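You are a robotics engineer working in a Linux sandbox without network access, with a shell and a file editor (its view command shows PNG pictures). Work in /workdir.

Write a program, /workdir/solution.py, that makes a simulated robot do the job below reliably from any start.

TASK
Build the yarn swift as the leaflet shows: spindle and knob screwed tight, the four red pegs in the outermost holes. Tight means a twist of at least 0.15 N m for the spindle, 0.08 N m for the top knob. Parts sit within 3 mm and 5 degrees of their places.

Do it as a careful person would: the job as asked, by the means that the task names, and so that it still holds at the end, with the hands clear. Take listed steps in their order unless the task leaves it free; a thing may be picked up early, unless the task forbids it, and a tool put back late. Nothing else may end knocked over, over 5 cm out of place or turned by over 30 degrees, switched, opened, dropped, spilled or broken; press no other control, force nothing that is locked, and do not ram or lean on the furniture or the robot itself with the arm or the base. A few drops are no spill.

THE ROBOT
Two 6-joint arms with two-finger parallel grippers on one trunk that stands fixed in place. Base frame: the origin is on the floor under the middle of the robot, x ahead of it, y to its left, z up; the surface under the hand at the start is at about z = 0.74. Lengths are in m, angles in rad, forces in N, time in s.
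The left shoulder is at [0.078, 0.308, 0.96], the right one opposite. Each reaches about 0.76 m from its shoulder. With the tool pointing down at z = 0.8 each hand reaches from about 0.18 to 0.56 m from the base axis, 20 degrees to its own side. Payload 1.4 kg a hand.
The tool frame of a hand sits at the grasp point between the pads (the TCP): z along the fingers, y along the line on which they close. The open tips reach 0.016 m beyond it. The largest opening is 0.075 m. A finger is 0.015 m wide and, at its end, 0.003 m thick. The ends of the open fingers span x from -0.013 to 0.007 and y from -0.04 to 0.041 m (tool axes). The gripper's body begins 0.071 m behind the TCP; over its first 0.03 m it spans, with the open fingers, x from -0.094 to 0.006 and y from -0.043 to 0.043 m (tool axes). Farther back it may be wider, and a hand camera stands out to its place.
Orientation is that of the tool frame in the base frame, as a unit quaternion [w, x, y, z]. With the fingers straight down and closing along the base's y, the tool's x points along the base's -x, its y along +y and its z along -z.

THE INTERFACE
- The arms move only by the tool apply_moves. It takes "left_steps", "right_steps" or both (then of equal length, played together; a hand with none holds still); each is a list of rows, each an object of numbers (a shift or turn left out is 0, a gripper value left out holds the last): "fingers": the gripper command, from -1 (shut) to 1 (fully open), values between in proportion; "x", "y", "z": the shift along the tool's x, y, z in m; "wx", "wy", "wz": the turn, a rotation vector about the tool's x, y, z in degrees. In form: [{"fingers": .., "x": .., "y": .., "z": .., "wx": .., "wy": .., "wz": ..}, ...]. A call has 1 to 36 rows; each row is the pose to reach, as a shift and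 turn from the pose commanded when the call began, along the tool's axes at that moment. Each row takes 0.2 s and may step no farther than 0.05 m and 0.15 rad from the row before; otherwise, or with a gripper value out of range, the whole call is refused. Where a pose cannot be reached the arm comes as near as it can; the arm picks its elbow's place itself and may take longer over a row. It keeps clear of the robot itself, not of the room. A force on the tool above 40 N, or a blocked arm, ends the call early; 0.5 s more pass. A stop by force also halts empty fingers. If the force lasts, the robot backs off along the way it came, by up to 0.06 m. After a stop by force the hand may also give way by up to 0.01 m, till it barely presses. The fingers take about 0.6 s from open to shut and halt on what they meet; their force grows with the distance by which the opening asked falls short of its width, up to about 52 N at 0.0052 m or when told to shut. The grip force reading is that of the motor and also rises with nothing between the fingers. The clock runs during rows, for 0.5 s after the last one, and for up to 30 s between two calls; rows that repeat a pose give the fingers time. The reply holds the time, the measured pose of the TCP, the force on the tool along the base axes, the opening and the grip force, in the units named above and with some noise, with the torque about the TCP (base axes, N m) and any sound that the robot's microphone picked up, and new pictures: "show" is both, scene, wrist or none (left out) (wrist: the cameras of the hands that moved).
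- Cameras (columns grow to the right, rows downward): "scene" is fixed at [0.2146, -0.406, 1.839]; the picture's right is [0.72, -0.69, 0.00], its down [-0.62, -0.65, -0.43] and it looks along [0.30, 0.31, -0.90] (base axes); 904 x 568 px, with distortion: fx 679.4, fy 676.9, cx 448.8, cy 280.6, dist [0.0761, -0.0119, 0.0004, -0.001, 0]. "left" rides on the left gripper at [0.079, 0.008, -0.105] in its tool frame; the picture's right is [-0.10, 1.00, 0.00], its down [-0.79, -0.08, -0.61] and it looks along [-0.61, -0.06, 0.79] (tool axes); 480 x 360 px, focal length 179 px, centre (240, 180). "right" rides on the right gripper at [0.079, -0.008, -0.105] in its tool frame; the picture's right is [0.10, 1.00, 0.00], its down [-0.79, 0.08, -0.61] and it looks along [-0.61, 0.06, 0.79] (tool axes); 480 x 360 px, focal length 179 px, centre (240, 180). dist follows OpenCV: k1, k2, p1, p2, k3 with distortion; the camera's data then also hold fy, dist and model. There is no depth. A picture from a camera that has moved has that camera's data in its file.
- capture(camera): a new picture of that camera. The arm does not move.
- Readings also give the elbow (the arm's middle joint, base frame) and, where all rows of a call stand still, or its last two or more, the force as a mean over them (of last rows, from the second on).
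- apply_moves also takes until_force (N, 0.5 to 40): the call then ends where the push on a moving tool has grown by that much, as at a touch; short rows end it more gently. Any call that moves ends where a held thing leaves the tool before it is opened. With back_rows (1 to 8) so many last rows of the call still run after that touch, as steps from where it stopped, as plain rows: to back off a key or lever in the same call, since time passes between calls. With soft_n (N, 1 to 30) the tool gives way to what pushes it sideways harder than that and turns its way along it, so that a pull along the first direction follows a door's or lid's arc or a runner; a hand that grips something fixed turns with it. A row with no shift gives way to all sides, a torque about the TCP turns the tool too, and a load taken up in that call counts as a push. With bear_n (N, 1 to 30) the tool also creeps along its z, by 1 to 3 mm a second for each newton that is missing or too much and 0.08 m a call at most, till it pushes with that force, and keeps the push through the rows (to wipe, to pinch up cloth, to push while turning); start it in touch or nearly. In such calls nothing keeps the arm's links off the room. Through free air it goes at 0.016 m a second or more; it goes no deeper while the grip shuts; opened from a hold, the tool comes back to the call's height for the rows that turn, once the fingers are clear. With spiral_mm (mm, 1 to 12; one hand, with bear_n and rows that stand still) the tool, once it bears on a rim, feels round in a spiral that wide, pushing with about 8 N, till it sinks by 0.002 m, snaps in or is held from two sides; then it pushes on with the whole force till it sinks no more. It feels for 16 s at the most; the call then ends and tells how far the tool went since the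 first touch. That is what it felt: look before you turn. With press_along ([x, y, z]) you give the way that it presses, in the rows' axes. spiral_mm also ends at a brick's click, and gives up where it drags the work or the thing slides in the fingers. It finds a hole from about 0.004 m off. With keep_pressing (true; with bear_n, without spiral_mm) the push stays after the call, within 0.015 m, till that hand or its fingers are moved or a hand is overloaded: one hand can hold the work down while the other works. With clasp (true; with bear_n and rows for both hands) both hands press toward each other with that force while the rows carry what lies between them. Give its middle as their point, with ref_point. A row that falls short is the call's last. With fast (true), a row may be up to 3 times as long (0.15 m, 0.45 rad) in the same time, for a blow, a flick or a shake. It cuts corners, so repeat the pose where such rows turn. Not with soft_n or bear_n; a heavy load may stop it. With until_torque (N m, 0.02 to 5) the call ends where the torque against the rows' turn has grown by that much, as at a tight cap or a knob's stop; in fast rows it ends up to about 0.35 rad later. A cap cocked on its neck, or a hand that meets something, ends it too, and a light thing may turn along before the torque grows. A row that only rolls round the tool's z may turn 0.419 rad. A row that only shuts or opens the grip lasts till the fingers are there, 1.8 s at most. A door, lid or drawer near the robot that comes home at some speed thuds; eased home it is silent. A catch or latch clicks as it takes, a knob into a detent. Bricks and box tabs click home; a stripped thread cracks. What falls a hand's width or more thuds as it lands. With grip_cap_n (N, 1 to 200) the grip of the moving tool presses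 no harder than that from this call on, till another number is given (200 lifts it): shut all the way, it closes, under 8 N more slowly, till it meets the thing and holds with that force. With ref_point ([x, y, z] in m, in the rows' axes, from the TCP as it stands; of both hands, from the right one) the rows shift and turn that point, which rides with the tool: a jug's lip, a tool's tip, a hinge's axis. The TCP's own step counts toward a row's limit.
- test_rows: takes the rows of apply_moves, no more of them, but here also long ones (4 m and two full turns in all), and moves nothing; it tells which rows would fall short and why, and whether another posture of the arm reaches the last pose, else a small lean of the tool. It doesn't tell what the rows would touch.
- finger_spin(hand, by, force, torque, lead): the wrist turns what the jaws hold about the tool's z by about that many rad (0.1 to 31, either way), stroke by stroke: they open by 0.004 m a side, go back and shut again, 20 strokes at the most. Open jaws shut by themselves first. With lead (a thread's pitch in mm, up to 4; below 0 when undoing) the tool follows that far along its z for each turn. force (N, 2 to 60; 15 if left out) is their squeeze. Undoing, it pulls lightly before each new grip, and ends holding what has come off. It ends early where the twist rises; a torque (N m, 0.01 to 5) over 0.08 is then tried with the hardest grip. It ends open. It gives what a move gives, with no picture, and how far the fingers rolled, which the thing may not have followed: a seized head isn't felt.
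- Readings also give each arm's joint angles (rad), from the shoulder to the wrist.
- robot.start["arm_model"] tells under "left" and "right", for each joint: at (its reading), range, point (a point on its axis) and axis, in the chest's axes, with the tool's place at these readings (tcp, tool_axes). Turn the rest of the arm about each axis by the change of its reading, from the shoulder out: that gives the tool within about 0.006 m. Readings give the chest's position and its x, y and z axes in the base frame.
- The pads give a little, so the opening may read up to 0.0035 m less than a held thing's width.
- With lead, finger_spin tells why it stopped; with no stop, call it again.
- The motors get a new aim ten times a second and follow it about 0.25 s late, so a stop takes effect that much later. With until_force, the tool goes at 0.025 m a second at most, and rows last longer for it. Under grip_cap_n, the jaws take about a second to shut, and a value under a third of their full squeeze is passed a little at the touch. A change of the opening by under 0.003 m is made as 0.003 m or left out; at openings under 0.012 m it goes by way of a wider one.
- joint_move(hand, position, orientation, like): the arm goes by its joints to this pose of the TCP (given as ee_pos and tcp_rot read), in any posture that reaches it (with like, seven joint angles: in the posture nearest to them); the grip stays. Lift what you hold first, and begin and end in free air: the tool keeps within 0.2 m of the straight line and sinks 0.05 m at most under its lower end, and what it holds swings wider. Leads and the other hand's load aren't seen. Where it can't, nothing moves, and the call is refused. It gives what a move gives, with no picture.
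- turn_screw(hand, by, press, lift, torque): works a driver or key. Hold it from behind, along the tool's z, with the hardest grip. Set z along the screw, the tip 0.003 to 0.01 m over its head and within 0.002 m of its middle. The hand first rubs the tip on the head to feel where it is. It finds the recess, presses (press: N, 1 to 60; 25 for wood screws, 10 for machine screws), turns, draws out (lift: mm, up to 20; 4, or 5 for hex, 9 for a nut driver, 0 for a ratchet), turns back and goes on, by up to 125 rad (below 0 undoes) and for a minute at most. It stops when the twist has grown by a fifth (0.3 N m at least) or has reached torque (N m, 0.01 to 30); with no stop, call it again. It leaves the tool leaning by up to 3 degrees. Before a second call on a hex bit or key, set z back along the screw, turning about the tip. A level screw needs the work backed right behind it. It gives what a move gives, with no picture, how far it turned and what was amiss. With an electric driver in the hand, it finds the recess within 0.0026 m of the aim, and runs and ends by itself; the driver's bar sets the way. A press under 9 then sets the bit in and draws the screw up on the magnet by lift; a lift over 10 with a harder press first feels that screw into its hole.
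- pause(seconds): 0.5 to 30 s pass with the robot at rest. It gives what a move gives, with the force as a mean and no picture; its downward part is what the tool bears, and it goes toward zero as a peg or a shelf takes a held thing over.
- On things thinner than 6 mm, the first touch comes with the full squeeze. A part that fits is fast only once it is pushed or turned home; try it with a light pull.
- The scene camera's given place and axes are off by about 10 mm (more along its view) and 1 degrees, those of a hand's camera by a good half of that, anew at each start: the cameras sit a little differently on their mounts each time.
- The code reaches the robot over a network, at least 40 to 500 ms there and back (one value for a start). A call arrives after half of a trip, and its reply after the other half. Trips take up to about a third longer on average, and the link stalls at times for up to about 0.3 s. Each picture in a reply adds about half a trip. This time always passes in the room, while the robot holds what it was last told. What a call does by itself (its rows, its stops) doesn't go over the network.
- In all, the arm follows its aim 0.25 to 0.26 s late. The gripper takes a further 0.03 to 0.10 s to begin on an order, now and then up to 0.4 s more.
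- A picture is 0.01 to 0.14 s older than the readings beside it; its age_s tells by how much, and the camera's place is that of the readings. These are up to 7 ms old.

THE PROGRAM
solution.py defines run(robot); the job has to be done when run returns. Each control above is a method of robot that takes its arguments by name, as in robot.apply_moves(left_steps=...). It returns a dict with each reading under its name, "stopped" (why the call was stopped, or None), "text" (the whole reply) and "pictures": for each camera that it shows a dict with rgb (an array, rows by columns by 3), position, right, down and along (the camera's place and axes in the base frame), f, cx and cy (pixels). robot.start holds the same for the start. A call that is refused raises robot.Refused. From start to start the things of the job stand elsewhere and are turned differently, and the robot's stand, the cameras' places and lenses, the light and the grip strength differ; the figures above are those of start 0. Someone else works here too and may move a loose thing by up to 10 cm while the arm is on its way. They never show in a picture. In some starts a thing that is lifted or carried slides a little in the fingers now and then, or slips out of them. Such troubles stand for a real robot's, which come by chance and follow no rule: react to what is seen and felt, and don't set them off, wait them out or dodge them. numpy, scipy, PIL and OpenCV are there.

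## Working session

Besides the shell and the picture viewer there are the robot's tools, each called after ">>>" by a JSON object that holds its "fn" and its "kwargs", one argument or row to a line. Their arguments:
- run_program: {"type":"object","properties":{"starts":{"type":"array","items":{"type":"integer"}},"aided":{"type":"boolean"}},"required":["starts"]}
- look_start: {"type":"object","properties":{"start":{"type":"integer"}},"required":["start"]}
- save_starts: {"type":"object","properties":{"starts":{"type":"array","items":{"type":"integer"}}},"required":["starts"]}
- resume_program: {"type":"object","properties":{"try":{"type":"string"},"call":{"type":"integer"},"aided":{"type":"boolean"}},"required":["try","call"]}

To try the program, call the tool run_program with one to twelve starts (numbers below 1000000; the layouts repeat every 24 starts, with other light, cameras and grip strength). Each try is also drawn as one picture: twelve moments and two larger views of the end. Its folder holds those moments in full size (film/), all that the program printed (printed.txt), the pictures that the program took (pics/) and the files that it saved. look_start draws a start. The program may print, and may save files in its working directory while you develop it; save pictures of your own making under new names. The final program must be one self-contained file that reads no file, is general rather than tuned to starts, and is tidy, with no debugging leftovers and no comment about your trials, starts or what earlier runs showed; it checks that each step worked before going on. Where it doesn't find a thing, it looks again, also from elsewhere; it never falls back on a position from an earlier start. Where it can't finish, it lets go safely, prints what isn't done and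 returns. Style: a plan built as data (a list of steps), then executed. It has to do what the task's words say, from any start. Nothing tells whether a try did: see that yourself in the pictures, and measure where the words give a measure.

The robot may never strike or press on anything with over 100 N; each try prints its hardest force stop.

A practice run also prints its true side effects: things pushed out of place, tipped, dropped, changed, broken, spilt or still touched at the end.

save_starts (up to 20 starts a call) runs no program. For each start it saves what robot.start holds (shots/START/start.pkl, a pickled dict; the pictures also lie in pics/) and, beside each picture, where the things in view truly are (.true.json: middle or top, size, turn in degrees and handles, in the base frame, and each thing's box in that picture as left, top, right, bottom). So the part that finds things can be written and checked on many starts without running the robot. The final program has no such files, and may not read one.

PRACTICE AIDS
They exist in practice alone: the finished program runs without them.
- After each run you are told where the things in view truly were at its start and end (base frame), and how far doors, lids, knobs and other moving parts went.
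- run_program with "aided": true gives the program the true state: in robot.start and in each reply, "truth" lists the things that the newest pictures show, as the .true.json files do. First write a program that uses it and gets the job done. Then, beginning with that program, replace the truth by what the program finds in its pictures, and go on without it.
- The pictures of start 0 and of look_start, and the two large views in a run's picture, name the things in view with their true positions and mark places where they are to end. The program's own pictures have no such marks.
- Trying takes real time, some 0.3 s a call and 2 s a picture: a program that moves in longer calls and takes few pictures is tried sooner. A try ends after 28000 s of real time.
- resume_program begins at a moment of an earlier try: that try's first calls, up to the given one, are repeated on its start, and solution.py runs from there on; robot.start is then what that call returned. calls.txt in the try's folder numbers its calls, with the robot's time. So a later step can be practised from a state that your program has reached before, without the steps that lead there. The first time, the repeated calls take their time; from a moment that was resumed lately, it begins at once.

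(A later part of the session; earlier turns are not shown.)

```bash
cd /workdir && cat src/a_geometry.py src/b_shapes.py
```

```text
"""Builds the yarn swift of the leaflet with two arms, guided by the cameras on the hands.

One Kalman filter holds the poses of all parts and the errors of the arms and their cameras. It is
corrected by matching the edges of simple solids to each picture. The steps in PLAN use it to grasp,
carry, fit and screw the parts, and each step checks its result before the next one begins.
"""
from contextlib import suppress
from dataclasses import dataclass
from functools import cached_property
from itertools import product

import cv2
import numpy as np
from scipy.spatial.transform import Rotation

MM = 1e-3
DEG = np.pi / 180
UP = np.array([0.0, 0.0, 1.0])


class Trouble(Exception):
    """A step did not work out."""


# ---------------------------------------------------------------------------------------------
# Frames
# ---------------------------------------------------------------------------------------------

def rx(angle):
    c, s = np.cos(angle), np.sin(angle)
    return np.array([[1, 0, 0], [0, c, -s], [0, s, c]])


def ry(angle):
    c, s = np.cos(angle), np.sin(angle)
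    return np.array([[c, 0, s], [0, 1, 0], [-s, 0, c]])


def rz(angle):
    c, s = np.cos(angle), np.sin(angle)
    return np.array([[c, -s, 0], [s, c, 0], [0, 0, 1]])


def frame(position=(0, 0, 0), rotation=np.eye(3)):
    pose = np.eye(4)
    pose[:3, :3], pose[:3, 3] = rotation, position
    return pose


def flat(x=0.0, y=0.0, z=0.0, yaw=0.0):
    return frame((x, y, z), rz(yaw))


def inv(pose):
    return frame(-pose[:3, 3] @ pose[:3, :3], pose[:3, :3].T)


def apply(pose, points):
    return np.asarray(points) @ pose[:3, :3].T + pose[:3, 3]


def nudge(step):
    """The pose that a shift and a rotation vector stand for."""
    return frame(step[:3], cv2.Rodrigues(np.array(step[3:], float))[0])


def twist(pose):
    """The shift and the rotation vector of a pose."""
    return np.r_[pose[:3, 3], Rotation.from_matrix(pose[:3, :3]).as_rotvec()]


def adjoint(pose):
    """Takes a small twist in a frame's own axes to the axes of its parent."""
    result = np.zeros((6, 6))
    result[:3, :3] = result[3:, 3:] = pose[:3, :3]
    result[:3, 3:] = np.cross(pose[:3, 3], pose[:3, :3].T).T
    return result


def unit(vectors):
    return vectors / np.maximum(np.linalg.norm(vectors, axis=-1, keepdims=True), 1e-12)


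def wrap(angle, period=2 * np.pi):
    return (angle + period / 2) % period - period / 2


def yaw_of(pose):
    return np.arctan2(pose[1, 0], pose[0, 0])


def tilt_of(pose):
    return np.arccos(np.clip(pose[2, 2], -1, 1))


def spread(x, y, z, about_x, about_y, about_z):
    """Standard deviations of a pose, given in mm and degrees."""
    return np.array([x * MM, y * MM, z * MM, about_x * DEG, about_y * DEG, about_z * DEG])


# ---------------------------------------------------------------------------------------------
# Arm kinematics
# ---------------------------------------------------------------------------------------------

SIDES = {"left": 1, "right": -1}
DOWN = np.diag([-1.0, 1.0, -1.0])
LOWEST = np.array([-2.5, -1.53, 0.5, -1.53, -1.5, -2.05])
HIGHEST = np.array([2.5, 2.05, 3.05, 1.535, 1.5, 2.05])
UPPER_ARM, FOREARM, ELBOW_BEND = 0.264, np.hypot(0.245, 0.06), np.arctan2(0.06, 0.245)
LINKS = np.array([[0, 0, 0], [0.02, 0, 0], [0, 0, UPPER_ARM], [0.245, 0, 0.06], [0, 0, -0.074], [0, 0, 0]])
WRIST_TO_TOOL = np.array([-0.044, 0, -0.1663])


def shoulder(side):
    return np.array([0.06, 0.3 * SIDES[side], 0.96])


def pointing(yaw, lean):
    """The tool's axes with the fingers down, tilted by lean toward the heading yaw."""
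    return rz(yaw) @ ry(-lean) @ DOWN


def forward(side, angles):
    """The tool's pose and, as columns, the twist that each joint gives it."""
    point, axes, screws = shoulder(side), np.eye(3), np.zeros((6, 6))
    turns = angles - np.array([0, 0, 1, 1, 0, 0]) * np.pi / 2
    for joint, about in enumerate((2, 1, 1, 1, 0, 2)):
        point = point + axes @ LINKS[joint]
        screws[:3, joint], screws[3:, joint] = point, axes[:, about]
        axes = axes @ (rx, ry, rz)[about](turns[joint])
    screws[:3] = np.cross(screws[:3].T, screws[3:].T).T
    return frame(point + axes @ WRIST_TO_TOOL, axes @ DOWN), screws


def backward(side, poses):
    """The joint angles for one tool pose or an array of them; a straight elbow where out of reach."""
    axes = poses[..., :3, :3] @ DOWN
    x, y, z = np.moveaxis(poses[..., :3, 3] - axes @ WRIST_TO_TOOL - shoulder(side), -1, 0)
    heading = np.arctan2(y, x)
    c, s = np.cos(heading)[..., None], np.sin(heading)[..., None]
    ahead, across = c * axes[..., 0, :] + s * axes[..., 1, :], c * axes[..., 1, :] - s * axes[..., 0, :]
    pitch = np.arctan2(ahead[..., 2], axes[..., 2, 2])
    out = np.hypot(x, y) - LINKS[1, 0] - LINKS[4, 2] * np.sin(pitch)
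    up = z - LINKS[4, 2] * np.cos(pitch)
    bend = np.arccos(np.clip((out ** 2 + up ** 2 - UPPER_ARM ** 2 - FOREARM ** 2) / (2 * UPPER_ARM * FOREARM), -1, 1))
    lift = np.arctan2(out, up) - np.arctan2(FOREARM * np.sin(bend), UPPER_ARM + FOREARM * np.cos(bend))
    elbow = bend + ELBOW_BEND
    return np.stack([heading, lift, elbow, pitch + np.pi - lift - elbow,
                     -np.arcsin(across[..., 2]), np.arctan2(across[..., 0], across[..., 1])], -1)


def slack(angles):
    """How far the joint nearest to its limit is from it. A nearly straight elbow soon runs out of way."""
    return np.minimum((angles - LOWEST) * [1, 1, 0.2, 1, 1, 1], HIGHEST - angles).min(-1)


# ---------------------------------------------------------------------------------------------
# Shapes
# ---------------------------------------------------------------------------------------------

UNKNOWN, FELT, TABLE, PINE, WALNUT, RED, WHITE, BRASS, BLACK, STEEL, HOLE, GRIPPER = range(12)
# Brightness, warmth and greenness of each material against the felt, on a logarithmic scale.
COLOURS = np.array([[0, 0, 0], [0, 0, 0], [0.2, 0.13, 0.45], [0.45, 0.65, 0.18], [-0.1, 0.7, -0.05],
                    [-0.1, 1.05, -0.8], [0.85, 0.2, 0.05], [0.2, 1.25, 0.9], [-0.6, 0.1, 0],
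                    [0, 0.1, 0], [-2, 0, 0], [-2, 0.05, 0]])
OUTER_HOLE, HOLE_PITCH = 0.19, 0.035


class Shape:
    """The convex solids and the sharp edges of a thing, given in mm in its own frame."""

    def __init__(self):
        self.lofts, self.cones, self.holes, self.lines, self.solids = [], [], [], [], []

    def line(self, *corners):
        for start, end in zip(corners, corners[1:]):
            self.lines.append(self.dotted(np.array(start) * MM, np.array(end) * MM))
        return self

    @staticmethod
    def dotted(start, end):
        count = max(1, int(np.linalg.norm(end - start) / MM))
        step = (end - start) / count
        return start + np.outer(np.arange(count) + 0.5, step), np.tile(step, (count, 1))

    def circle(self, x, z, radius):
        count = 4 * max(8, int(1.5 * radius))
        for quarter in np.split((np.arange(count) + 0.5) * 2 * np.pi / count, 4):
            c, s = radius * np.cos(quarter), radius * np.sin(quarter)
            self.lines.append((np.c_[x + c, s, z + 0 * c] * MM, np.c_[-s, c, 0 * c] * 2 * np.pi / count * MM))
        return self

    def loft(self, low, high, material):
        """The solid between two level rectangles, each given as (x0, x1, y0, y1, z)."""
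        low, high = np.array(low) * MM, np.array(high) * MM
        signs = np.array([-1, 1, -1, 1])
        slopes = (high[:4] - low[:4]) / (high[4] - low[4])
        normals = np.vstack([signs[:, None] * np.c_[[1, 1, 0, 0], [0, 0, 1, 1], -slopes], -UP, UP])
        limits = np.r_[signs * (low[:4] - slopes * low[4]), -low[4], high[4]]
        self.lofts.append((normals, limits, material))
        self.solids.append(np.array([point for x0, x1, y0, y1, z in np.linspace(low, high, 4)
                                     for point in product(np.linspace(x0, x1, 2 + int((x1 - x0) / 0.02)),
                                                          np.linspace(y0, y1, 2 + int((y1 - y0) / 0.02)), [z])]))
        return self

    def box(self, x, y, z, material):
        return self.loft((*x, *y, z[0]), (*x, *y, z[1]), material)

    def outline(self, corners, y):
        """The edges of a prism with these (x, z) corners."""
        for (x0, z0), (x1, z1) in zip(corners, corners[1:] + corners[:1]):
            self.line((x1, y[0], z1), (x0, y[0], z0), (x0, y[1], z0), (x1, y[1], z1))
        return self

    def block(self, x, y, z, material):
        return self.box(x, y, z, material).outline([(x[0], z[0]), (x[1], z[0]), (x[1], z[1]), (x[0], z[1])], y)

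    def lathe(self, profile, material):
        """A round solid about z with these (radius, z) corners."""
        for (r0, z0), (r1, z1) in zip(profile, profile[1:]):
            if z1 > z0:
                self.cones.append((np.array([z0, z1, r0, r1]) * MM, material))
                self.solids.append(np.array([(r * np.cos(angle), r * np.sin(angle), z) for r, z in ((r0, z0), (r1, z1))
                                             for angle in np.arange(0, 360, 30) * DEG]) * MM)
        for radius, z in profile:
            self.circle(0, z, radius)
        return self

    def hole(self, x, z, radius):
        self.holes.append(np.array([x, z, radius]) * MM)
        return self.circle(x, z, radius)

    @cached_property
    def cloud(self):
        return np.vstack(self.solids)

    @cached_property
    def corners(self):
        return np.array(list(product(*zip(self.cloud.min(0) - MM, self.cloud.max(0) + MM))))

    def edges(self, eye):
        """Points on the edges as seen from eye, their steps along the edge and the edge's number."""
        lines = list(self.lines)
        for (z0, z1, r0, r1), _ in self.cones:
            sine = (r0 + (r1 - r0) * (eye[2] - z0) / (z1 - z0)) / max(np.hypot(eye[0], eye[1]), 1e-9)
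            if abs(sine) < 1:
                for angle in np.arctan2(eye[1], eye[0]) + np.array([1, -1]) * np.arccos(sine):
                    out = np.array([np.cos(angle), np.sin(angle), 0])
                    lines.append(self.dotted(r0 * out + z0 * UP, r1 * out + z1 * UP))
        points, steps = zip(*lines)
        return np.vstack(points), np.vstack(steps), np.repeat(np.arange(len(lines)), [len(p) for p in points])

    def cast(self, eye, rays):
        """The depth, material and normal of the first surface on each ray from eye."""
        depth, material, normal = np.full(len(rays), np.inf), np.zeros(len(rays), int), np.zeros(rays.shape)

        def record(reached, hit, stuff):
            hit &= (reached > 0) & (reached < depth)
            depth[hit], material[hit] = reached[hit], stuff
            return hit

        with np.errstate(all="ignore"):
            for normals, limits, stuff in self.lofts:
                rate = normals @ rays.T
                crossing = (limits - normals @ eye)[:, None] / rate
                entries = np.where(rate < 0, crossing, -np.inf)
                entry = entries.max(0)
                hit = record(entry, entry <= np.where(rate >= 0, crossing, np.inf).min(0), stuff)
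                normal[hit] = unit(normals)[entries[:, hit].argmax(0)]
            for (z0, z1, r0, r1), stuff in self.cones:
                slope = (r1 - r0) / (z1 - z0)
                level = r0 + slope * (eye[2] - z0)
                a = rays[:, 0] ** 2 + rays[:, 1] ** 2 - (slope * rays[:, 2]) ** 2
                b = rays[:, :2] @ eye[:2] - level * slope * rays[:, 2]
                entry = (-b - np.sqrt(b * b - a * (eye[:2] @ eye[:2] - level ** 2))) / a
                hit = record(entry, abs(eye[2] + entry * rays[:, 2] - (z0 + z1) / 2) <= (z1 - z0) / 2, stuff)
                outward = unit(eye[:2] + entry[hit, None] * rays[hit, :2])
                normal[hit] = unit(np.c_[outward, np.full(len(outward), -slope)])
                for z, radius, facing in ((z0, r0, -1), (z1, r1, 1)):
                    if (eye[2] - z) * facing > 0:
                        entry = (z - eye[2]) / rays[:, 2]
                        off = np.hypot(eye[0] + entry * rays[:, 0], eye[1] + entry * rays[:, 1])
                        normal[record(entry, off <= radius, stuff)] = facing * UP
            spots = eye + depth[:, None] * rays
            for x, z, radius in self.holes:
                material[(abs(spots[:, 2] - z) < 1e-5) & (np.hypot(spots[:, 0] - x, spots[:, 1]) < radius)] = HOLE
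        return depth, material, normal


def lapped_bar(length, width, height, material, notch_up):
    """A bar along x with a half-lap notch that takes another of its kind."""
    end, notch, half, y = length / 2, width / 2 + 0.5, height / 2, (-width / 2, width / 2)
    whole, cut = (0, height) if notch_up else (height, 0)
    shape = Shape().box((-end, -notch), y, (0, height), material).box((notch, end), y, (0, height), material)
    shape.box((-notch, notch), y, sorted((whole, half)), material)
    return shape.outline([(-end, whole), (end, whole), (end, cut), (notch, cut), (notch, half),
                          (-notch, half), (-notch, cut), (-end, cut)], y)


def long_arm(notch_up):
    shape = lapped_bar(420, 28.2, 18, PINE, notch_up).hole(0, 9 if notch_up else 18, 5.7)
    for x in (OUTER_HOLE - HOLE_PITCH * np.arange(3)) / MM:
        shape.hole(x, 18, 5).hole(-x, 18, 5)
    return shape


def finger(sign):
    """A finger in the tool's axes, with its gripping face at y = 0."""
    sections = [(-65, -94, 25), (-48.5, -70, 23.4), (-14, -27, 8.75), (1.5, -18.2, 5.2), (16, -5.3, 2.9)]
    rectangles = [(back, 6, *sorted((0, sign * thick)), z) for z, back, thick in sections]
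    shape = Shape()
    for low, high in zip(rectangles, rectangles[1:]):
        shape.loft(low, high, GRIPPER)
    shape.line(*[(6, sign * thick, z) for z, _, thick in sections[1:]])
    return shape.line(*[(back, 0, z) for z, back, _ in sections[2:]])


FINGERS = {sign: finger(sign) for sign in (1, -1)}
PALM = Shape().box((-94, 7), (-45, 45), (-102, -56), GRIPPER).box((-80, -8), (-36, 36), (-200, -102), GRIPPER)
CAMERA = Shape().box((-16, 16), (-16, 16), (-32, -1), GRIPPER)
BOARD_X, BOARD_Y, BOARD_THICKNESS = 0.18, 0.37, 0.008
BOARD = Shape().block((-180, 180), (-370, 370), (-8, 0), FELT)
TABLE_TOP = Shape().box((-215, 400), (-520, 620), (-30, -8), TABLE)
# The holders that are fixed to the board, with their places on it.
HOLDERS = {
    "peg block": (flat(0.095, 0.2975), Shape().block((-55, 55), (-47.5, 47.5), (0, 14), PINE)),
    "spindle holder": (flat(0.13, 0.19), Shape().lathe([(20, 0), (20, 11)], PINE)),
    "washer pin": (flat(-0.125, -0.27), Shape().lathe([(7, 0), (7, 9), (3.5, 9), (3.5, 17)], PINE)),
}
PEG_SEATS = [HOLDERS["peg block"][0] @ flat(x * MM, y * MM) for x in (-35, 35) for y in (-27.5, 27.5)]
# The room that is left to the leaflet behind the board and to the cloths beside it.
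KEEP_OUT = Shape().box((-170, 120), (385, 650), (-8, 50), UNKNOWN)
for rise in range(0, 260, 30):
    KEEP_OUT.box((200 + rise / 2, 450), (-600, -35), (-8, rise + 15), UNKNOWN)
TRUNK = Shape().box((100, 150), (-560, 560), (740, 855), UNKNOWN)


@dataclass(frozen=True)
class Grip:
    """How the fingers hold an upright thing. Lengths are in mm, heights count from its underside."""
    girth: float            # how wide it is between the fingers
    tips: float             # the height of the fingertips
    waist: float            # the height of the middle of the grip
    offsets: tuple = (0,)   # how far along it from its middle the grip may lie


@dataclass(frozen=True)
class Kind:
    """A sort of thing. Lengths are in mm."""
    shape: Shape
    material: int
    length: float           # its outline from above ...
    width: float
    level: float            # ... at the height where that shows best
    grip: Grip
    weight: float = 0       # in N

    @property
    def round(self):
        return self.length == self.width


FOOT = (WALNUT, 240, 40, 14, Grip(40, 3, 11, (-55, -38, 38, 55)), 1.3)
ARM = (PINE, 420, 28, 13, Grip(28, 2.5, 10, (-70, -50, -34, 34, 50, 70)), 1.1)
KINDS = {
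    "studded foot": Kind(lapped_bar(240, 40, 20, WALNUT, True).lathe([(3, 10), (3, 31)], STEEL), *FOOT),
    "cross foot": Kind(lapped_bar(240, 40, 20, WALNUT, False).hole(0, 20, 3.6), *FOOT),
    "lower arm": Kind(long_arm(True), *ARM),
    "upper arm": Kind(long_arm(False), *ARM),
    "collar": Kind(Shape().lathe([(22, 0), (22, 40)], WALNUT).hole(0, 40, 5.4), WALNUT, 44, 44, 22, Grip(44, 10, 24), 0.4),
    "ring": Kind(Shape().lathe([(17, 0), (17, 8)], WHITE).hole(0, 8, 5.4), WHITE, 34, 34, 8, Grip(34, 1, 5)),
    "washer": Kind(Shape().lathe([(13.4, 0), (13.4, 3)], BRASS), BRASS, 27, 27, 2, Grip(27, -0.5, 1.5)),
    "knob": Kind(Shape().lathe([(15, 0), (15, 11), (13.8, 15), (9, 18), (1, 19)], BLACK), BLACK, 30, 30, 9, Grip(30, 2, 8)),
    "spindle": Kind(Shape().lathe([(10, 0), (10, 19.7), (4.9, 25.5), (4.9, 70), (2.8, 70), (2.8, 80)], STEEL),
                    STEEL, 20, 20, 20, Grip(10, 34, 50), 0.8),
    "peg": Kind(Shape().lathe([(4.5, 0), (4.5, 20), (6.8, 20), (5.8, 81), (7.6, 87), (7.3, 92), (4.5, 95.5)], RED),
                RED, 15, 15, 90, Grip(13, 54, 70)),
}
```

```bash
cd /workdir && cat src/c_vision.py
```

```text
# ---------------------------------------------------------------------------------------------
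# Pictures
# ---------------------------------------------------------------------------------------------

RANDOM = np.random.default_rng(0)


def colour(rgb):
    """Brightness, warmth and greenness, on the scale of COLOURS."""
    red, green, blue = np.moveaxis(np.log(np.maximum(rgb, 0) + 8), -1, 0)
    return np.stack([(red + green + blue) / 3, red - blue, 1.2 * (2 * green - red - blue)], -1)


def ramp(values, low, high):
    return np.clip((values - low) / (high - low), 0, 1)


def lookup(image, pixels, method=cv2.INTER_LINEAR):
    pixels = pixels.astype(np.float32)
    return cv2.remap(image, pixels[..., 0], pixels[..., 1], method, borderMode=cv2.BORDER_REPLICATE)


class Picture:
    def __init__(self, data):
        self.rgb = data["rgb"].astype(np.float32)
        self.light = self.rgb ** 2 / 255
        self.focal = data["f"]
        self.centre = np.array([data["cx"], data["cy"]]) - 0.5
        self.size = np.array(self.rgb.shape[1::-1])

    def project(self, points):
        return points[..., :2] / np.maximum(points[..., 2:], 1e-6) * self.focal + self.centre

    def rays(self, pixels):
        return np.c_[(pixels - self.centre) / self.focal, np.ones(len(pixels))]

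    def holds(self, pixels, border=5):
        return ((pixels > border) & (pixels < self.size - 1 - border)).all(-1)

    @cached_property
    def colours(self):
        """The colour of each pixel, with the tint of the grey things taken out."""
        colours = colour(cv2.GaussianBlur(self.rgb, (0, 0), 1.0))
        tint = np.array([-0.07, 0.02])
        for _ in range(3):
            tint = np.median(colours[(abs(colours[..., 1:] - tint) < [0.3, 0.2]).all(-1)][:, 1:], 0)
        return (colours - np.r_[0, tint]).astype(np.float32)

    def likeness(self, material):
        """How much each pixel looks like the material, and whether it tells at all."""
        bright, warm, green = np.moveaxis(self.colours, -1, 0)
        wood, tells = ramp(warm, 0.25, 0.45), np.ones_like(warm)
        if material == TABLE:
            return ramp(green, 0.12, 0.3) * (1 - wood), 1 - wood
        if material == BRASS:
            return ramp(warm, 0.4, 0.7) * ramp(green, 0.25, 0.45), tells
        if material == WHITE:
            return bright / 0.8, 1 - wood
        if material == BLACK:
            return np.minimum(warm, 0.1) * 2 - bright / 0.8, 1 - wood
        return wood * ramp(green, 0.6, 0.4), tells


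@dataclass
class Edges:
    """Points on the predicted edges in a picture, and the real edges found across each."""
    owner: np.ndarray
    along: np.ndarray       # the point's x in the frame of its owner
    crease: np.ndarray      # whether it lies between two faces of its owner
    pixels: np.ndarray
    normals: np.ndarray
    slopes: np.ndarray      # how far each state of the filter shifts the point, in pixels
    noise: np.ndarray
    weight: np.ndarray
    places: np.ndarray      # half-pixel steps across the edge, refined at the real edges
    strength: np.ndarray

    def __len__(self):
        return len(self.owner)

    def __getitem__(self, chosen):
        return Edges(*(values[chosen] for values in vars(self).values()))

    def nearest(self, shift, blur):
        """The place of the best real edge near each shifted point, and how well it fits."""
        fit = self.strength * np.exp(-0.5 * ((self.places - shift[:, None]) / blur) ** 2)
        best = np.arange(len(self)), fit.argmax(1)
        return self.places[best], fit[best]

    def confirmed(self, step):
        return self.nearest(self.slopes @ step, 0.4 + self.noise[:, None])[1] > 0.35

    def search(self, cov, start):
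        """The likely change of the state that lays most points on real edges, and their number."""
        root = np.linalg.cholesky(cov + 1e-14 * np.eye(len(cov)))
        effect = self.slopes @ root
        basis = root @ np.linalg.eigh(effect.T @ effect)[1][:, -7:]
        effect, shift = self.slopes @ basis, self.slopes @ start
        span = self.places.shape[1]
        steps = (np.arange(span) - span // 2) / 2
        rows = np.arange(len(self)) * (span + 2)
        best, mean, scatter = np.zeros(7), np.zeros(7), 1.5 * np.eye(7)
        first = np.clip(np.sqrt((effect ** 2).sum(1).mean()) / 2, 0.6, 4)
        for blur in np.geomspace(first, 0.6, int(3 + 2.5 * first)):
            kernel = np.exp(-0.5 * ((steps[:, None] - steps) / blur) ** 2)
            table = np.pad(np.minimum(self.strength @ kernel, 1), ((0, 0), (1, 1))).ravel()
            trials = np.vstack([0 * best, best, RANDOM.multivariate_normal(mean, scatter, 250)])
            columns = np.clip(2 * (shift + trials @ effect.T) + span // 2 + 1.5, 0, span + 1).astype(int)
            scores = table[rows + columns].sum(1) - 0.5 * (trials ** 2).sum(1)
            elite = trials[np.argsort(-scores)[:25]]
            scatter = 0.25 * scatter + 0.75 * (elite - mean).T @ (elite - mean) / len(elite)
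            best, mean = elite[0], elite.mean(0)
        step, _ = self.solve(cov, -start, start + basis @ best)
        return step, self.nearest(self.slopes @ step, 0.25 + self.noise[:, None])[1].sum()

    def solve(self, cov, gone, step):
        """A robust Kalman update from step on, for a state that lies by gone off its prior mean."""
        for blur in (1.0, 0.7, 0.5, 0.4):
            places, fit = self.nearest(self.slopes @ step, blur + self.noise[:, None])
            weighted = self.slopes.T * (self.weight * fit)
            after = np.linalg.solve(np.eye(len(cov)) + cov @ weighted @ self.slopes, cov)
            step = after @ (weighted @ (places + self.slopes @ gone)) - gone
        return step, (after + after.T) / 2


def scan(picture, pixels, normals, materials, sides, reach):
    """Looks across predicted edges for real ones with the right change of colour."""
    steps = np.arange(-2 * reach - 5, 2 * reach + 6) / 2
    grid = pixels[:, None] + steps[:, None] * normals[:, None]
    along = (normals[:, ::-1] * [1, -1])[:, None]
    light = sum(lookup(picture.light, grid + k * along, cv2.INTER_CUBIC) for k in (-1, 0, 1)) / 3
    pairs = (light[:, 1:] + light[:, :-1]) / 2
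    rise = np.linalg.norm(pairs[:, 5:-2] - pairs[:, 2:-5], axis=2)
    before, here, after = rise[:, :-2], rise[:, 1:-1], rise[:, 2:]
    places = steps[5:-5] + np.clip((before - after) / np.minimum(before - 2 * here + after, -1e-6), -1, 1) / 4
    shades = colour(np.sqrt(255 * np.maximum(pairs, 0)))
    change = shades[:, 9:] - shades[:, :-9]
    expected = COLOURS[materials[1]] - COLOURS[materials[0]]
    expected[:, 0] -= sides[1] * 1.0 - sides[0]
    hue = (expected[:, 1:] ** 2).sum(1, keepdims=True)
    by_hue = ramp((change[..., 1:] * expected[:, None, 1:]).sum(2) / np.maximum(hue, 1e-6), 0.15, 0.4)
    by_shade = ramp(change[..., 0] * np.sign(expected[:, :1]), 0.08, 0.3)
    by_any = ramp(np.linalg.norm(change, axis=2), 0.15, 0.5)
    loose = np.isin(materials, (UNKNOWN, STEEL, WHITE)).any(0)
    plain = np.isin(materials, (HOLE, GRIPPER)).any(0) | (hue[:, 0] < 0.1)
    strength = np.select([(loose | plain & (abs(expected[:, 0]) < 0.35))[:, None], plain[:, None]],
                         [by_any, by_shade], by_hue)
    strongest = cv2.dilate(here, np.ones((1, 9)))
    return places, strength * ((here >= before) & (here > after)) * ramp(here / (strongest + 1e-6), 0.4, 0.9)


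# ---------------------------------------------------------------------------------------------
# The estimate of the world
# ---------------------------------------------------------------------------------------------

class Node:
    """A frame with a pose in its parent. Its error, a twist in its own axes, is part of the filter."""

    def __init__(self, name, parent, pose, shape=None, kind=None):
        self.name, self.parent, self.pose, self.kind = name, parent, pose, kind
        self.shape = kind.shape if kind else shape
        self.states = None
        self.stray = None       # how it may get displaced unnoticed, as a covariance
        self.steady = False     # whether pictures serve only to tell that it has not strayed
        self.known = True

    def world(self):
        return self.parent.world() @ self.pose if self.parent else self.pose

    def under(self, node):
        return self is node or self.parent is not None and self.parent.under(node)

    def motions(self):
        return adjoint(self.world())

    def correct(self, step):
        self.pose = self.pose @ nudge(step)


class Tool(Node):
    """A tool frame at the end of joints whose readings are off by a lasting and a passing error."""
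    OFFSETS = np.array([0.012, 0.01, 0.01, 0.04, 0.035, 0.035])
    WOBBLE = np.array([0.004, 0.003, 0.003, 0.005, 0.004, 0.004])

    def __init__(self, side, parent, angles):
        super().__init__(side, parent, None, PALM)
        self.angles, self.errors = angles, np.zeros(12)
        self.errors[3] = 0.05
        self.correct(0)

    def offsets(self):
        return self.errors[:6] + self.errors[6:]

    def motions(self):
        return np.tile(adjoint(self.parent.world()) @ self.screws, 2)

    def correct(self, step):
        self.errors = self.errors + step
        self.pose, self.screws = forward(self.name, self.angles + self.offsets())


class Sighting:
    """The edge points of a thing that a picture should show, and those of them that it does."""

    def __init__(self, along=(), hits=(), strayed=False):
        self.along, self.hits, self.strayed = np.array(along), np.array(hits), strayed
        self.count = len(hits)
        self.share = self.hits.mean() if self.count else 0.0
        self.score = self.count * (2 * self.share - 1)

    def within(self, distance):
        """The same for the points that are no farther than this along the thing from its middle."""
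        near = abs(self.along) < distance
        return Sighting(self.along[near], self.hits[near])


class World:
    """Where everything is, in the frame of the work board: the origin lies in the middle of its top."""

    def __init__(self):
        self.nodes, self.cov = [], np.zeros((0, 0))
        self.board = self.add(Node("board", None, np.eye(4), BOARD))
        self.table = self.add(Node("table", self.board, np.eye(4), TABLE_TOP))
        self.holders = [self.add(Node(name, self.board, *holder)) for name, holder in HOLDERS.items()]
        self.trunk = self.add(Node("trunk", None, flat(-0.43, -0.06, -0.748)), spread(60, 100, 3, 0.1, 0.1, 2.5))

    def add(self, node, sigmas=None):
        self.nodes.append(node)
        if sigmas is not None:
            node.states = slice(len(self.cov), len(self.cov) + len(sigmas))
            self.cov = np.pad(self.cov, (0, len(sigmas)))
            self.loosen(node, sigmas)
        return node

    def bodies(self):
        return [node for node in self.nodes if node.shape and node.known]

    def memory(self):
        return self.cov.copy(), [dict(vars(node)) for node in self.nodes]

    def recall(self, memory):
        self.cov = memory[0].copy()
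        for node, state in zip(self.nodes, memory[1]):
            vars(node).update(state)

    def jacobian(self, node):
        """The twist of a node for each state of the filter."""
        result = np.zeros((6, len(self.cov)))
        while node:
            if node.states:
                result[:, node.states] = node.motions()
            node = node.parent
        return result

    def correct(self, step):
        for node in self.nodes:
            if node.states:
                node.correct(step[node.states])

    def widened(self, cov, node, extra):
        cov = cov.copy()
        cov[node.states, node.states] += extra
        return cov

    def loosen(self, node, sigmas):
        self.cov = self.widened(self.cov, node, np.diag(sigmas ** 2))

    def reset(self, node, parent, pose, sigmas):
        """Forgets what was known of a node and puts it somewhere anew."""
        node.parent, node.pose, node.known, node.steady = parent, pose, True, False
        self.cov[node.states] = self.cov[:, node.states] = 0
        self.loosen(node, sigmas)

    def reparent(self, node, parent):
        """Lets a node move with another parent from now on."""
        change = np.eye(len(self.cov))
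        change[node.states] = adjoint(inv(node.world())) @ (self.jacobian(node) - self.jacobian(parent))
        self.cov = change @ self.cov @ change.T
        node.parent, node.pose, node.steady = parent, inv(parent.world()) @ node.world(), False

    def relative(self, node, other, axes):
        """The twist of node against other, in the frame axes, for each state of the filter."""
        return adjoint(inv(axes)) @ (self.jacobian(node) - self.jacobian(other))

    def inform(self, slopes, misses, sigmas):
        """A Kalman update with something that is known apart from the pictures."""
        gain = np.linalg.solve(slopes @ self.cov @ slopes.T + np.diag(np.square(sigmas)), slopes @ self.cov).T
        self.correct(gain @ misses)
        self.cov = self.cov - gain @ slopes @ self.cov

    def move(self, tool, angles):
        """Takes new joint readings; the passing errors change the more, the farther the arm went."""
        passing = slice(tool.states.start + 6, tool.states.stop)
        kept = np.exp(-abs(angles - tool.angles).max() / 0.25)
        self.cov[passing] *= kept
        self.cov[:, passing] *= kept
        self.cov[passing, passing] += np.diag(tool.WOBBLE ** 2 * (1.2 - kept ** 2))
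        tool.angles = angles
        tool.correct(np.r_[np.zeros(6), (kept - 1) * tool.errors[6:]])

    def cast(self, view, rays, bodies):
        """What the rays of a camera at view meet first: depth, material, normal and the node's number."""
        depth, material = np.full(len(rays), np.inf), np.zeros(len(rays), int)
        normal, owner = np.zeros(rays.shape), np.full(len(rays), -1)
        for node in bodies:
            pose = node.world()
            seen = inv(view) @ pose
            corners = apply(seen, node.shape.corners)
            bounds = corners[:, :2] / np.maximum(corners[:, 2:], 1e-4)
            near = np.flatnonzero(((rays[:, :2] >= bounds.min(0)) & (rays[:, :2] <= bounds.max(0))).all(1))
            if len(near) and corners[:, 2].max() > 0:
                found = node.shape.cast(inv(seen)[:3, 3], rays[near] @ seen[:3, :3])
                first = found[0] < depth[near]
                hit = near[first]
                depth[hit], material[hit], owner[hit] = found[0][first], found[1][first], self.nodes.index(node)
                normal[hit] = found[2][first] @ pose[:3, :3].T
        return depth, material, normal, owner

    def outlines(self, picture, view, nodes):
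        """Evenly spaced points on the edges of the nodes that fall into the picture."""
        rows = [np.zeros((0, 8))]
        for node in nodes:
            seen = inv(view) @ node.world()
            own, steps, lines = node.shape.edges(inv(seen)[:3, 3])
            points = apply(seen, own)
            pixels = picture.project(points)
            steps = picture.project(points + steps @ seen[:3, :3].T) - pixels
            spacing = 6 if node is self.board else 1.5 if node.shape.corners.max() < 0.1 else 3
            passed = np.cumsum(np.minimum(np.linalg.norm(steps, axis=1) / spacing, 1)).astype(int)
            kept = (np.diff(passed, prepend=0) > 0) & picture.holds(pixels) & (points[:, 2] > 0.02)
            number = self.nodes.index(node)
            rows.append(np.c_[points, unit(steps[:, ::-1]) * [-1, 1], own[:, 0], 0 * lines + number,
                              lines + 1000 * number][kept])
        rows = np.vstack(rows)
        return rows[:, :3], rows[:, 3:5], rows[:, 5], rows[:, 6].astype(int), rows[:, 7].astype(int)

    def edges(self, picture, camera, nodes, reach=10):
        """The edges of the nodes that the camera should see, matched with the picture."""
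        view = camera.world()
        points, normals, along, owner, lines = self.outlines(picture, view, nodes)
        pixels = picture.project(points)
        rays = picture.rays(np.vstack([pixels + k * normals for k in (-2.6, -0.5, 0, 0.5, 2.6)]))
        depth, material, facing, met = (values.reshape(5, len(points), *values.shape[1:])
                                        for values in self.cast(view, rays, self.bodies()))
        own, side = met == owner, facing[..., 2] < 0.6
        alike = (material[:, None] == material) & ((facing[:, None] * facing).sum(-1) > 0.5 * np.isfinite(depth) - 0.01)
        crowded = ~(alike[0, 1] & alike[3, 4])
        border = material[1] != material[3]
        fringe = border & (own[[1, 3]] & side[[1, 3]] & own[[0, 4]] & ~side[[0, 4]]).any(0)
        grounded = border & (own[[0, 4]] & side[[0, 4]] & (depth[[4, 0]] < depth[2] + 0.008)).any(0)
        outline = (own | (depth > points[:, 2] - 0.005)).all(0) & (material[0] != material[4]) & ~fringe
        crease = own.all(0) & ~border & ~crowded & (material[0] != BRASS)
        kept = (depth[2] > points[:, 2] - MM) & own[[1, 3]].any(0) & ~alike[1, 3] & (outline | crease)
        if not kept.any():
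            return Edges(owner[kept], along[kept], kept[kept], *np.zeros((2, 0, 2)), np.zeros((0, len(self.cov))),
                         *np.zeros((2, 0)), *np.zeros((2, 0, 1)))
        noise = np.where(crowded | grounded | (material == STEEL).any(0), 0.55, 0.25)[kept]
        points, pixels, normals, along, crease, owner, lines = (
            values[kept] for values in (points, pixels, normals, along, crease, owner, lines))
        material, sides = material[[0, 4]][:, kept], side[[0, 4]][:, kept]
        noise[owner == self.nodes.index(self.board)] = 0.6
        _, line, counts = np.unique(lines, return_inverse=True, return_counts=True)
        pull = np.c_[normals, -(normals * points[:, :2]).sum(1) / points[:, 2]] * picture.focal / points[:, 2:]
        pull, slopes = np.c_[pull, np.cross(points, pull)], np.zeros((len(points), len(self.cov)))
        for number in np.unique(owner):
            slopes[owner == number] = pull[owner == number] @ self.relative(self.nodes[number], camera, view)
        return Edges(owner, along, crease, pixels, normals, slopes, noise, 1 / (noise ** 2 * (1 + 0.12 * counts[line])),
                     *scan(picture, pixels, normals, material, sides, reach))

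    def locate(self, picture, camera, nodes):
        """Brings the camera's pose near enough to the truth that single edges can be told apart."""
        def agreement():
            edges = self.edges(picture, camera, nodes)
            return edges.confirmed(edges.search(self.cov, np.zeros(len(self.cov)))[0]).mean() if len(edges) > 60 else 1

        before, memory = agreement(), self.memory()
        for doubt in (0.004, 0.012, 0.03) if before < 0.7 else ():
            self.loosen(camera.parent, np.repeat([0, doubt], 6))
            self.adjust(picture, camera, nodes, self.cov, (30, 12))
            if agreement() > max(before + 0.15, 0.65):
                return
            self.recall(memory)

    def observe(self, picture, camera, focus=()):
        """Corrects the estimate with a picture, and tells how well each part in it was seen."""
        nodes = [self.board, *self.holders] + [node for node in self.bodies() if node.kind]
        self.locate(picture, camera, [node for node in nodes if node.under(self.board)])
        edges = self.edges(picture, camera, nodes)
        prior, strayed = self.cov, set()
        step = still = np.zeros(len(prior))

        def members(node):
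            inner = [other for other in focus if other.under(node) and other is not node]
            return np.isin(edges.owner, [number for number, other in enumerate(self.nodes)
                                         if other.under(node) and not any(map(other.under, inner))])

        used = members(self.board)
        if used.any():
            step, _ = edges[used].search(prior, step)
        step, cov = edges[used].solve(prior, still, step)
        for node in list(focus) + [node for node in nodes if node.stray is not None and node not in focus]:
            chosen = members(node)
            part = edges[chosen]
            if len(part) < 10 or node not in focus and (len(part) < 30 or part.confirmed(step).mean() > 0.6):
                continue
            near, score = part.search(cov, step)
            if node.stray is not None:
                wider, better = part.search(self.widened(cov, node, node.stray), near)
                if better > score + 3 + 0.1 * len(part) and part.confirmed(wider).mean() > 0.5:
                    prior, near = self.widened(prior, node, node.stray), wider
                    strayed.add(node)
            if node in strayed or not node.steady:
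                used |= chosen
                step, cov = edges[used].solve(prior, still, near)
        self.correct(step)
        if len(edges) and abs(edges.slopes @ step).max() > 1:
            edges = self.edges(picture, camera, nodes, reach=3)
            idle = [number for number, node in enumerate(self.nodes) if node.steady and node not in strayed]
            step, cov = edges[~np.isin(edges.owner, idle)].solve(prior, step, still)
            self.correct(step)
        self.cov = cov
        confirmed = edges.confirmed(step) if len(edges) else edges.noise
        shown = {node: (edges.owner == self.nodes.index(node)) & ~edges.crease for node in nodes}
        return {node: Sighting(edges.along[own], confirmed[own], node in strayed) for node, own in shown.items()}

    def adjust(self, picture, camera, nodes, cov, reaches):
        """Fits the edges of some nodes alone, from afar; returns the covariance after it."""
        gone = step = np.zeros(len(cov))
        for reach in reaches:
            edges = self.edges(picture, camera, nodes, reach)
            if len(edges) < 10:
                return cov, Sighting()
            step = edges.search(cov * (reach / reaches[0]) ** 2, 0 * step)[0] if reach > 3 else 0 * step
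            step, after = edges.solve(cov, gone, step)
            self.correct(step)
            gone = gone + step
        return after, Sighting(edges.along, edges.confirmed(step))

    def register(self, picture, camera):
        """Lays the board's outline on the border between the felt and the table, from any first guess."""
        view = camera.world()
        pixels = RANDOM.uniform(0, picture.size - 1, (4000, 2))
        green, tells = (lookup(image, pixels[None])[0] for image in picture.likeness(TABLE))
        rays = picture.rays(pixels)
        free = np.isinf(self.cast(view, rays, [node for node in self.bodies() if not node.under(self.board)])[0])
        kept = free & (tells > 0.9) & (rays @ view[2, :3] < -0.45)
        rays, green = rays[kept], green[kept]
        slopes = self.relative(camera, self.board, view)
        prior = slopes @ self.cov @ slopes.T
        mean, scatter = np.zeros(6), prior
        for soft in np.geomspace(0.02, 0.002, 16):
            trials = RANDOM.multivariate_normal(mean, scatter, 300)
            eyes = apply(view, trials[:, :3])[:, :, None]
            aims = view[:3, :3] @ Rotation.from_rotvec(trials[:, 3:]).as_matrix() @ rays.T
            spots = eyes - aims * eyes[:, 2:] / np.minimum(aims[:, 2:], -0.05)
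            beyond = np.maximum(abs(spots[:, 0]) - BOARD_X, abs(spots[:, 1]) - BOARD_Y)
            inside = ramp(beyond, soft, -soft)
            scores = (inside * (0.5 - 2 * green) - (1 - inside) * (1 - green) * ramp(beyond, 0.04, 0.025)).sum(1)
            elite = trials[np.argsort((trials @ np.linalg.inv(prior) * trials).sum(1) - scores)[:30]]
            scatter = 0.3 * scatter + 0.7 * (elite - mean).T @ (elite - mean) / len(elite)
            mean = elite.mean(0)
        self.inform(slopes, mean, spread(5, 5, 5, 0.8, 0.8, 0.8))
        self.cov, seen = self.adjust(picture, camera, [self.board], self.cov, (8, 3))
        return seen

    def lying(self, x, y, yaw=0.0):
        """The pose of a thing that rests at this place on the board, or on the table beside it."""
        beside = abs(x) > BOARD_X or abs(y) > BOARD_Y
        return flat(x, y, -BOARD_THICKNESS * beside, yaw)

    def candidates(self, picture, camera, node):
        """Places on the board where a patch of the node's colour and size shows, the best first."""
        kind = node.kind
        cell = max(3, kind.length / 70) * MM
        xs, ys = np.arange(-0.215, 0.28, cell), np.arange(-0.56, 0.5, cell)
        grid = np.stack(np.meshgrid(xs, ys, [kind.level * MM], indexing="ij"), -1)[:, :, 0]
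        pixels = picture.project(apply(inv(camera.world()), grid))
        shown = picture.holds(pixels, 1)
        others = [other for other in self.bodies() if other not in (node, self.board, self.table)]
        shown[shown] = np.isinf(self.cast(camera.world(), picture.rays(pixels[shown]), others)[0])
        like, tells = (lookup(image, pixels) for image in picture.likeness(kind.material))
        tells = tells * shown
        half = int((kind.length / 2 + 18) * MM / cell)
        u, v = np.mgrid[-half:half + 1, -half:half + 1] * cell / MM

        def mean(weights):
            kernel = (weights / weights.sum()).astype(np.float32)
            total, seen = (cv2.filter2D(image, -1, kernel, borderType=cv2.BORDER_CONSTANT) for image in (like * tells, tells))
            return total / np.maximum(seen, 0.01), seen

        best, turn = np.zeros(shown.shape), np.zeros(shown.shape)
        for yaw in [0] if kind.round else np.arange(0, np.pi, 16 / kind.length):
            along, across = u * np.cos(yaw) + v * np.sin(yaw), v * np.cos(yaw) - u * np.sin(yaw)
            if kind.round:
                beyond, weight = np.hypot(u, v) - kind.width / 2, 1.0
                sectors = [np.cos(np.arctan2(v, u) - angle) > 0.7 for angle in np.arange(0, 360, 60) * DEG]
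            else:
                beyond = np.maximum(abs(along) - kind.length / 2, abs(across) - kind.width / 2)
                weight, sectors = 1.0 + 4 * (abs(along) > kind.length / 2 - 15), [True]
            inner, seen = mean(weight * (beyond < -1))
            outer = np.sort([mean(weight * sector * (beyond > 3) * (beyond < 14))[0] for sector in sectors], 0)
            score = (inner - outer[len(outer) // 2:].mean(0)) * ramp(seen, 0.4, 0.75)
            turn[score > best], best = yaw, np.maximum(best, score)
        peaks = np.argwhere((best > 0.15) & (best == cv2.dilate(best, np.ones((11, 11)))))
        peaks = sorted(map(tuple, peaks), key=lambda peak: -best[peak])[:6]
        return [self.lying(*grid[peak][:2], turn[peak]) for peak in peaks]

    def try_at(self, picture, camera, node, parent, pose, sigmas, shape=None):
        """Fits one node near a pose without changing the estimate; returns the fitted pose and its sighting."""
        memory = self.memory()
        node.parent, node.pose, node.known, node.shape = parent, pose, True, shape or node.shape
        _, seen = self.adjust(picture, camera, [node], self.widened(0 * self.cov, node, np.diag(sigmas ** 2)), (10, 5, 3))
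        pose = node.pose
        self.recall(memory)
        return pose, seen
```

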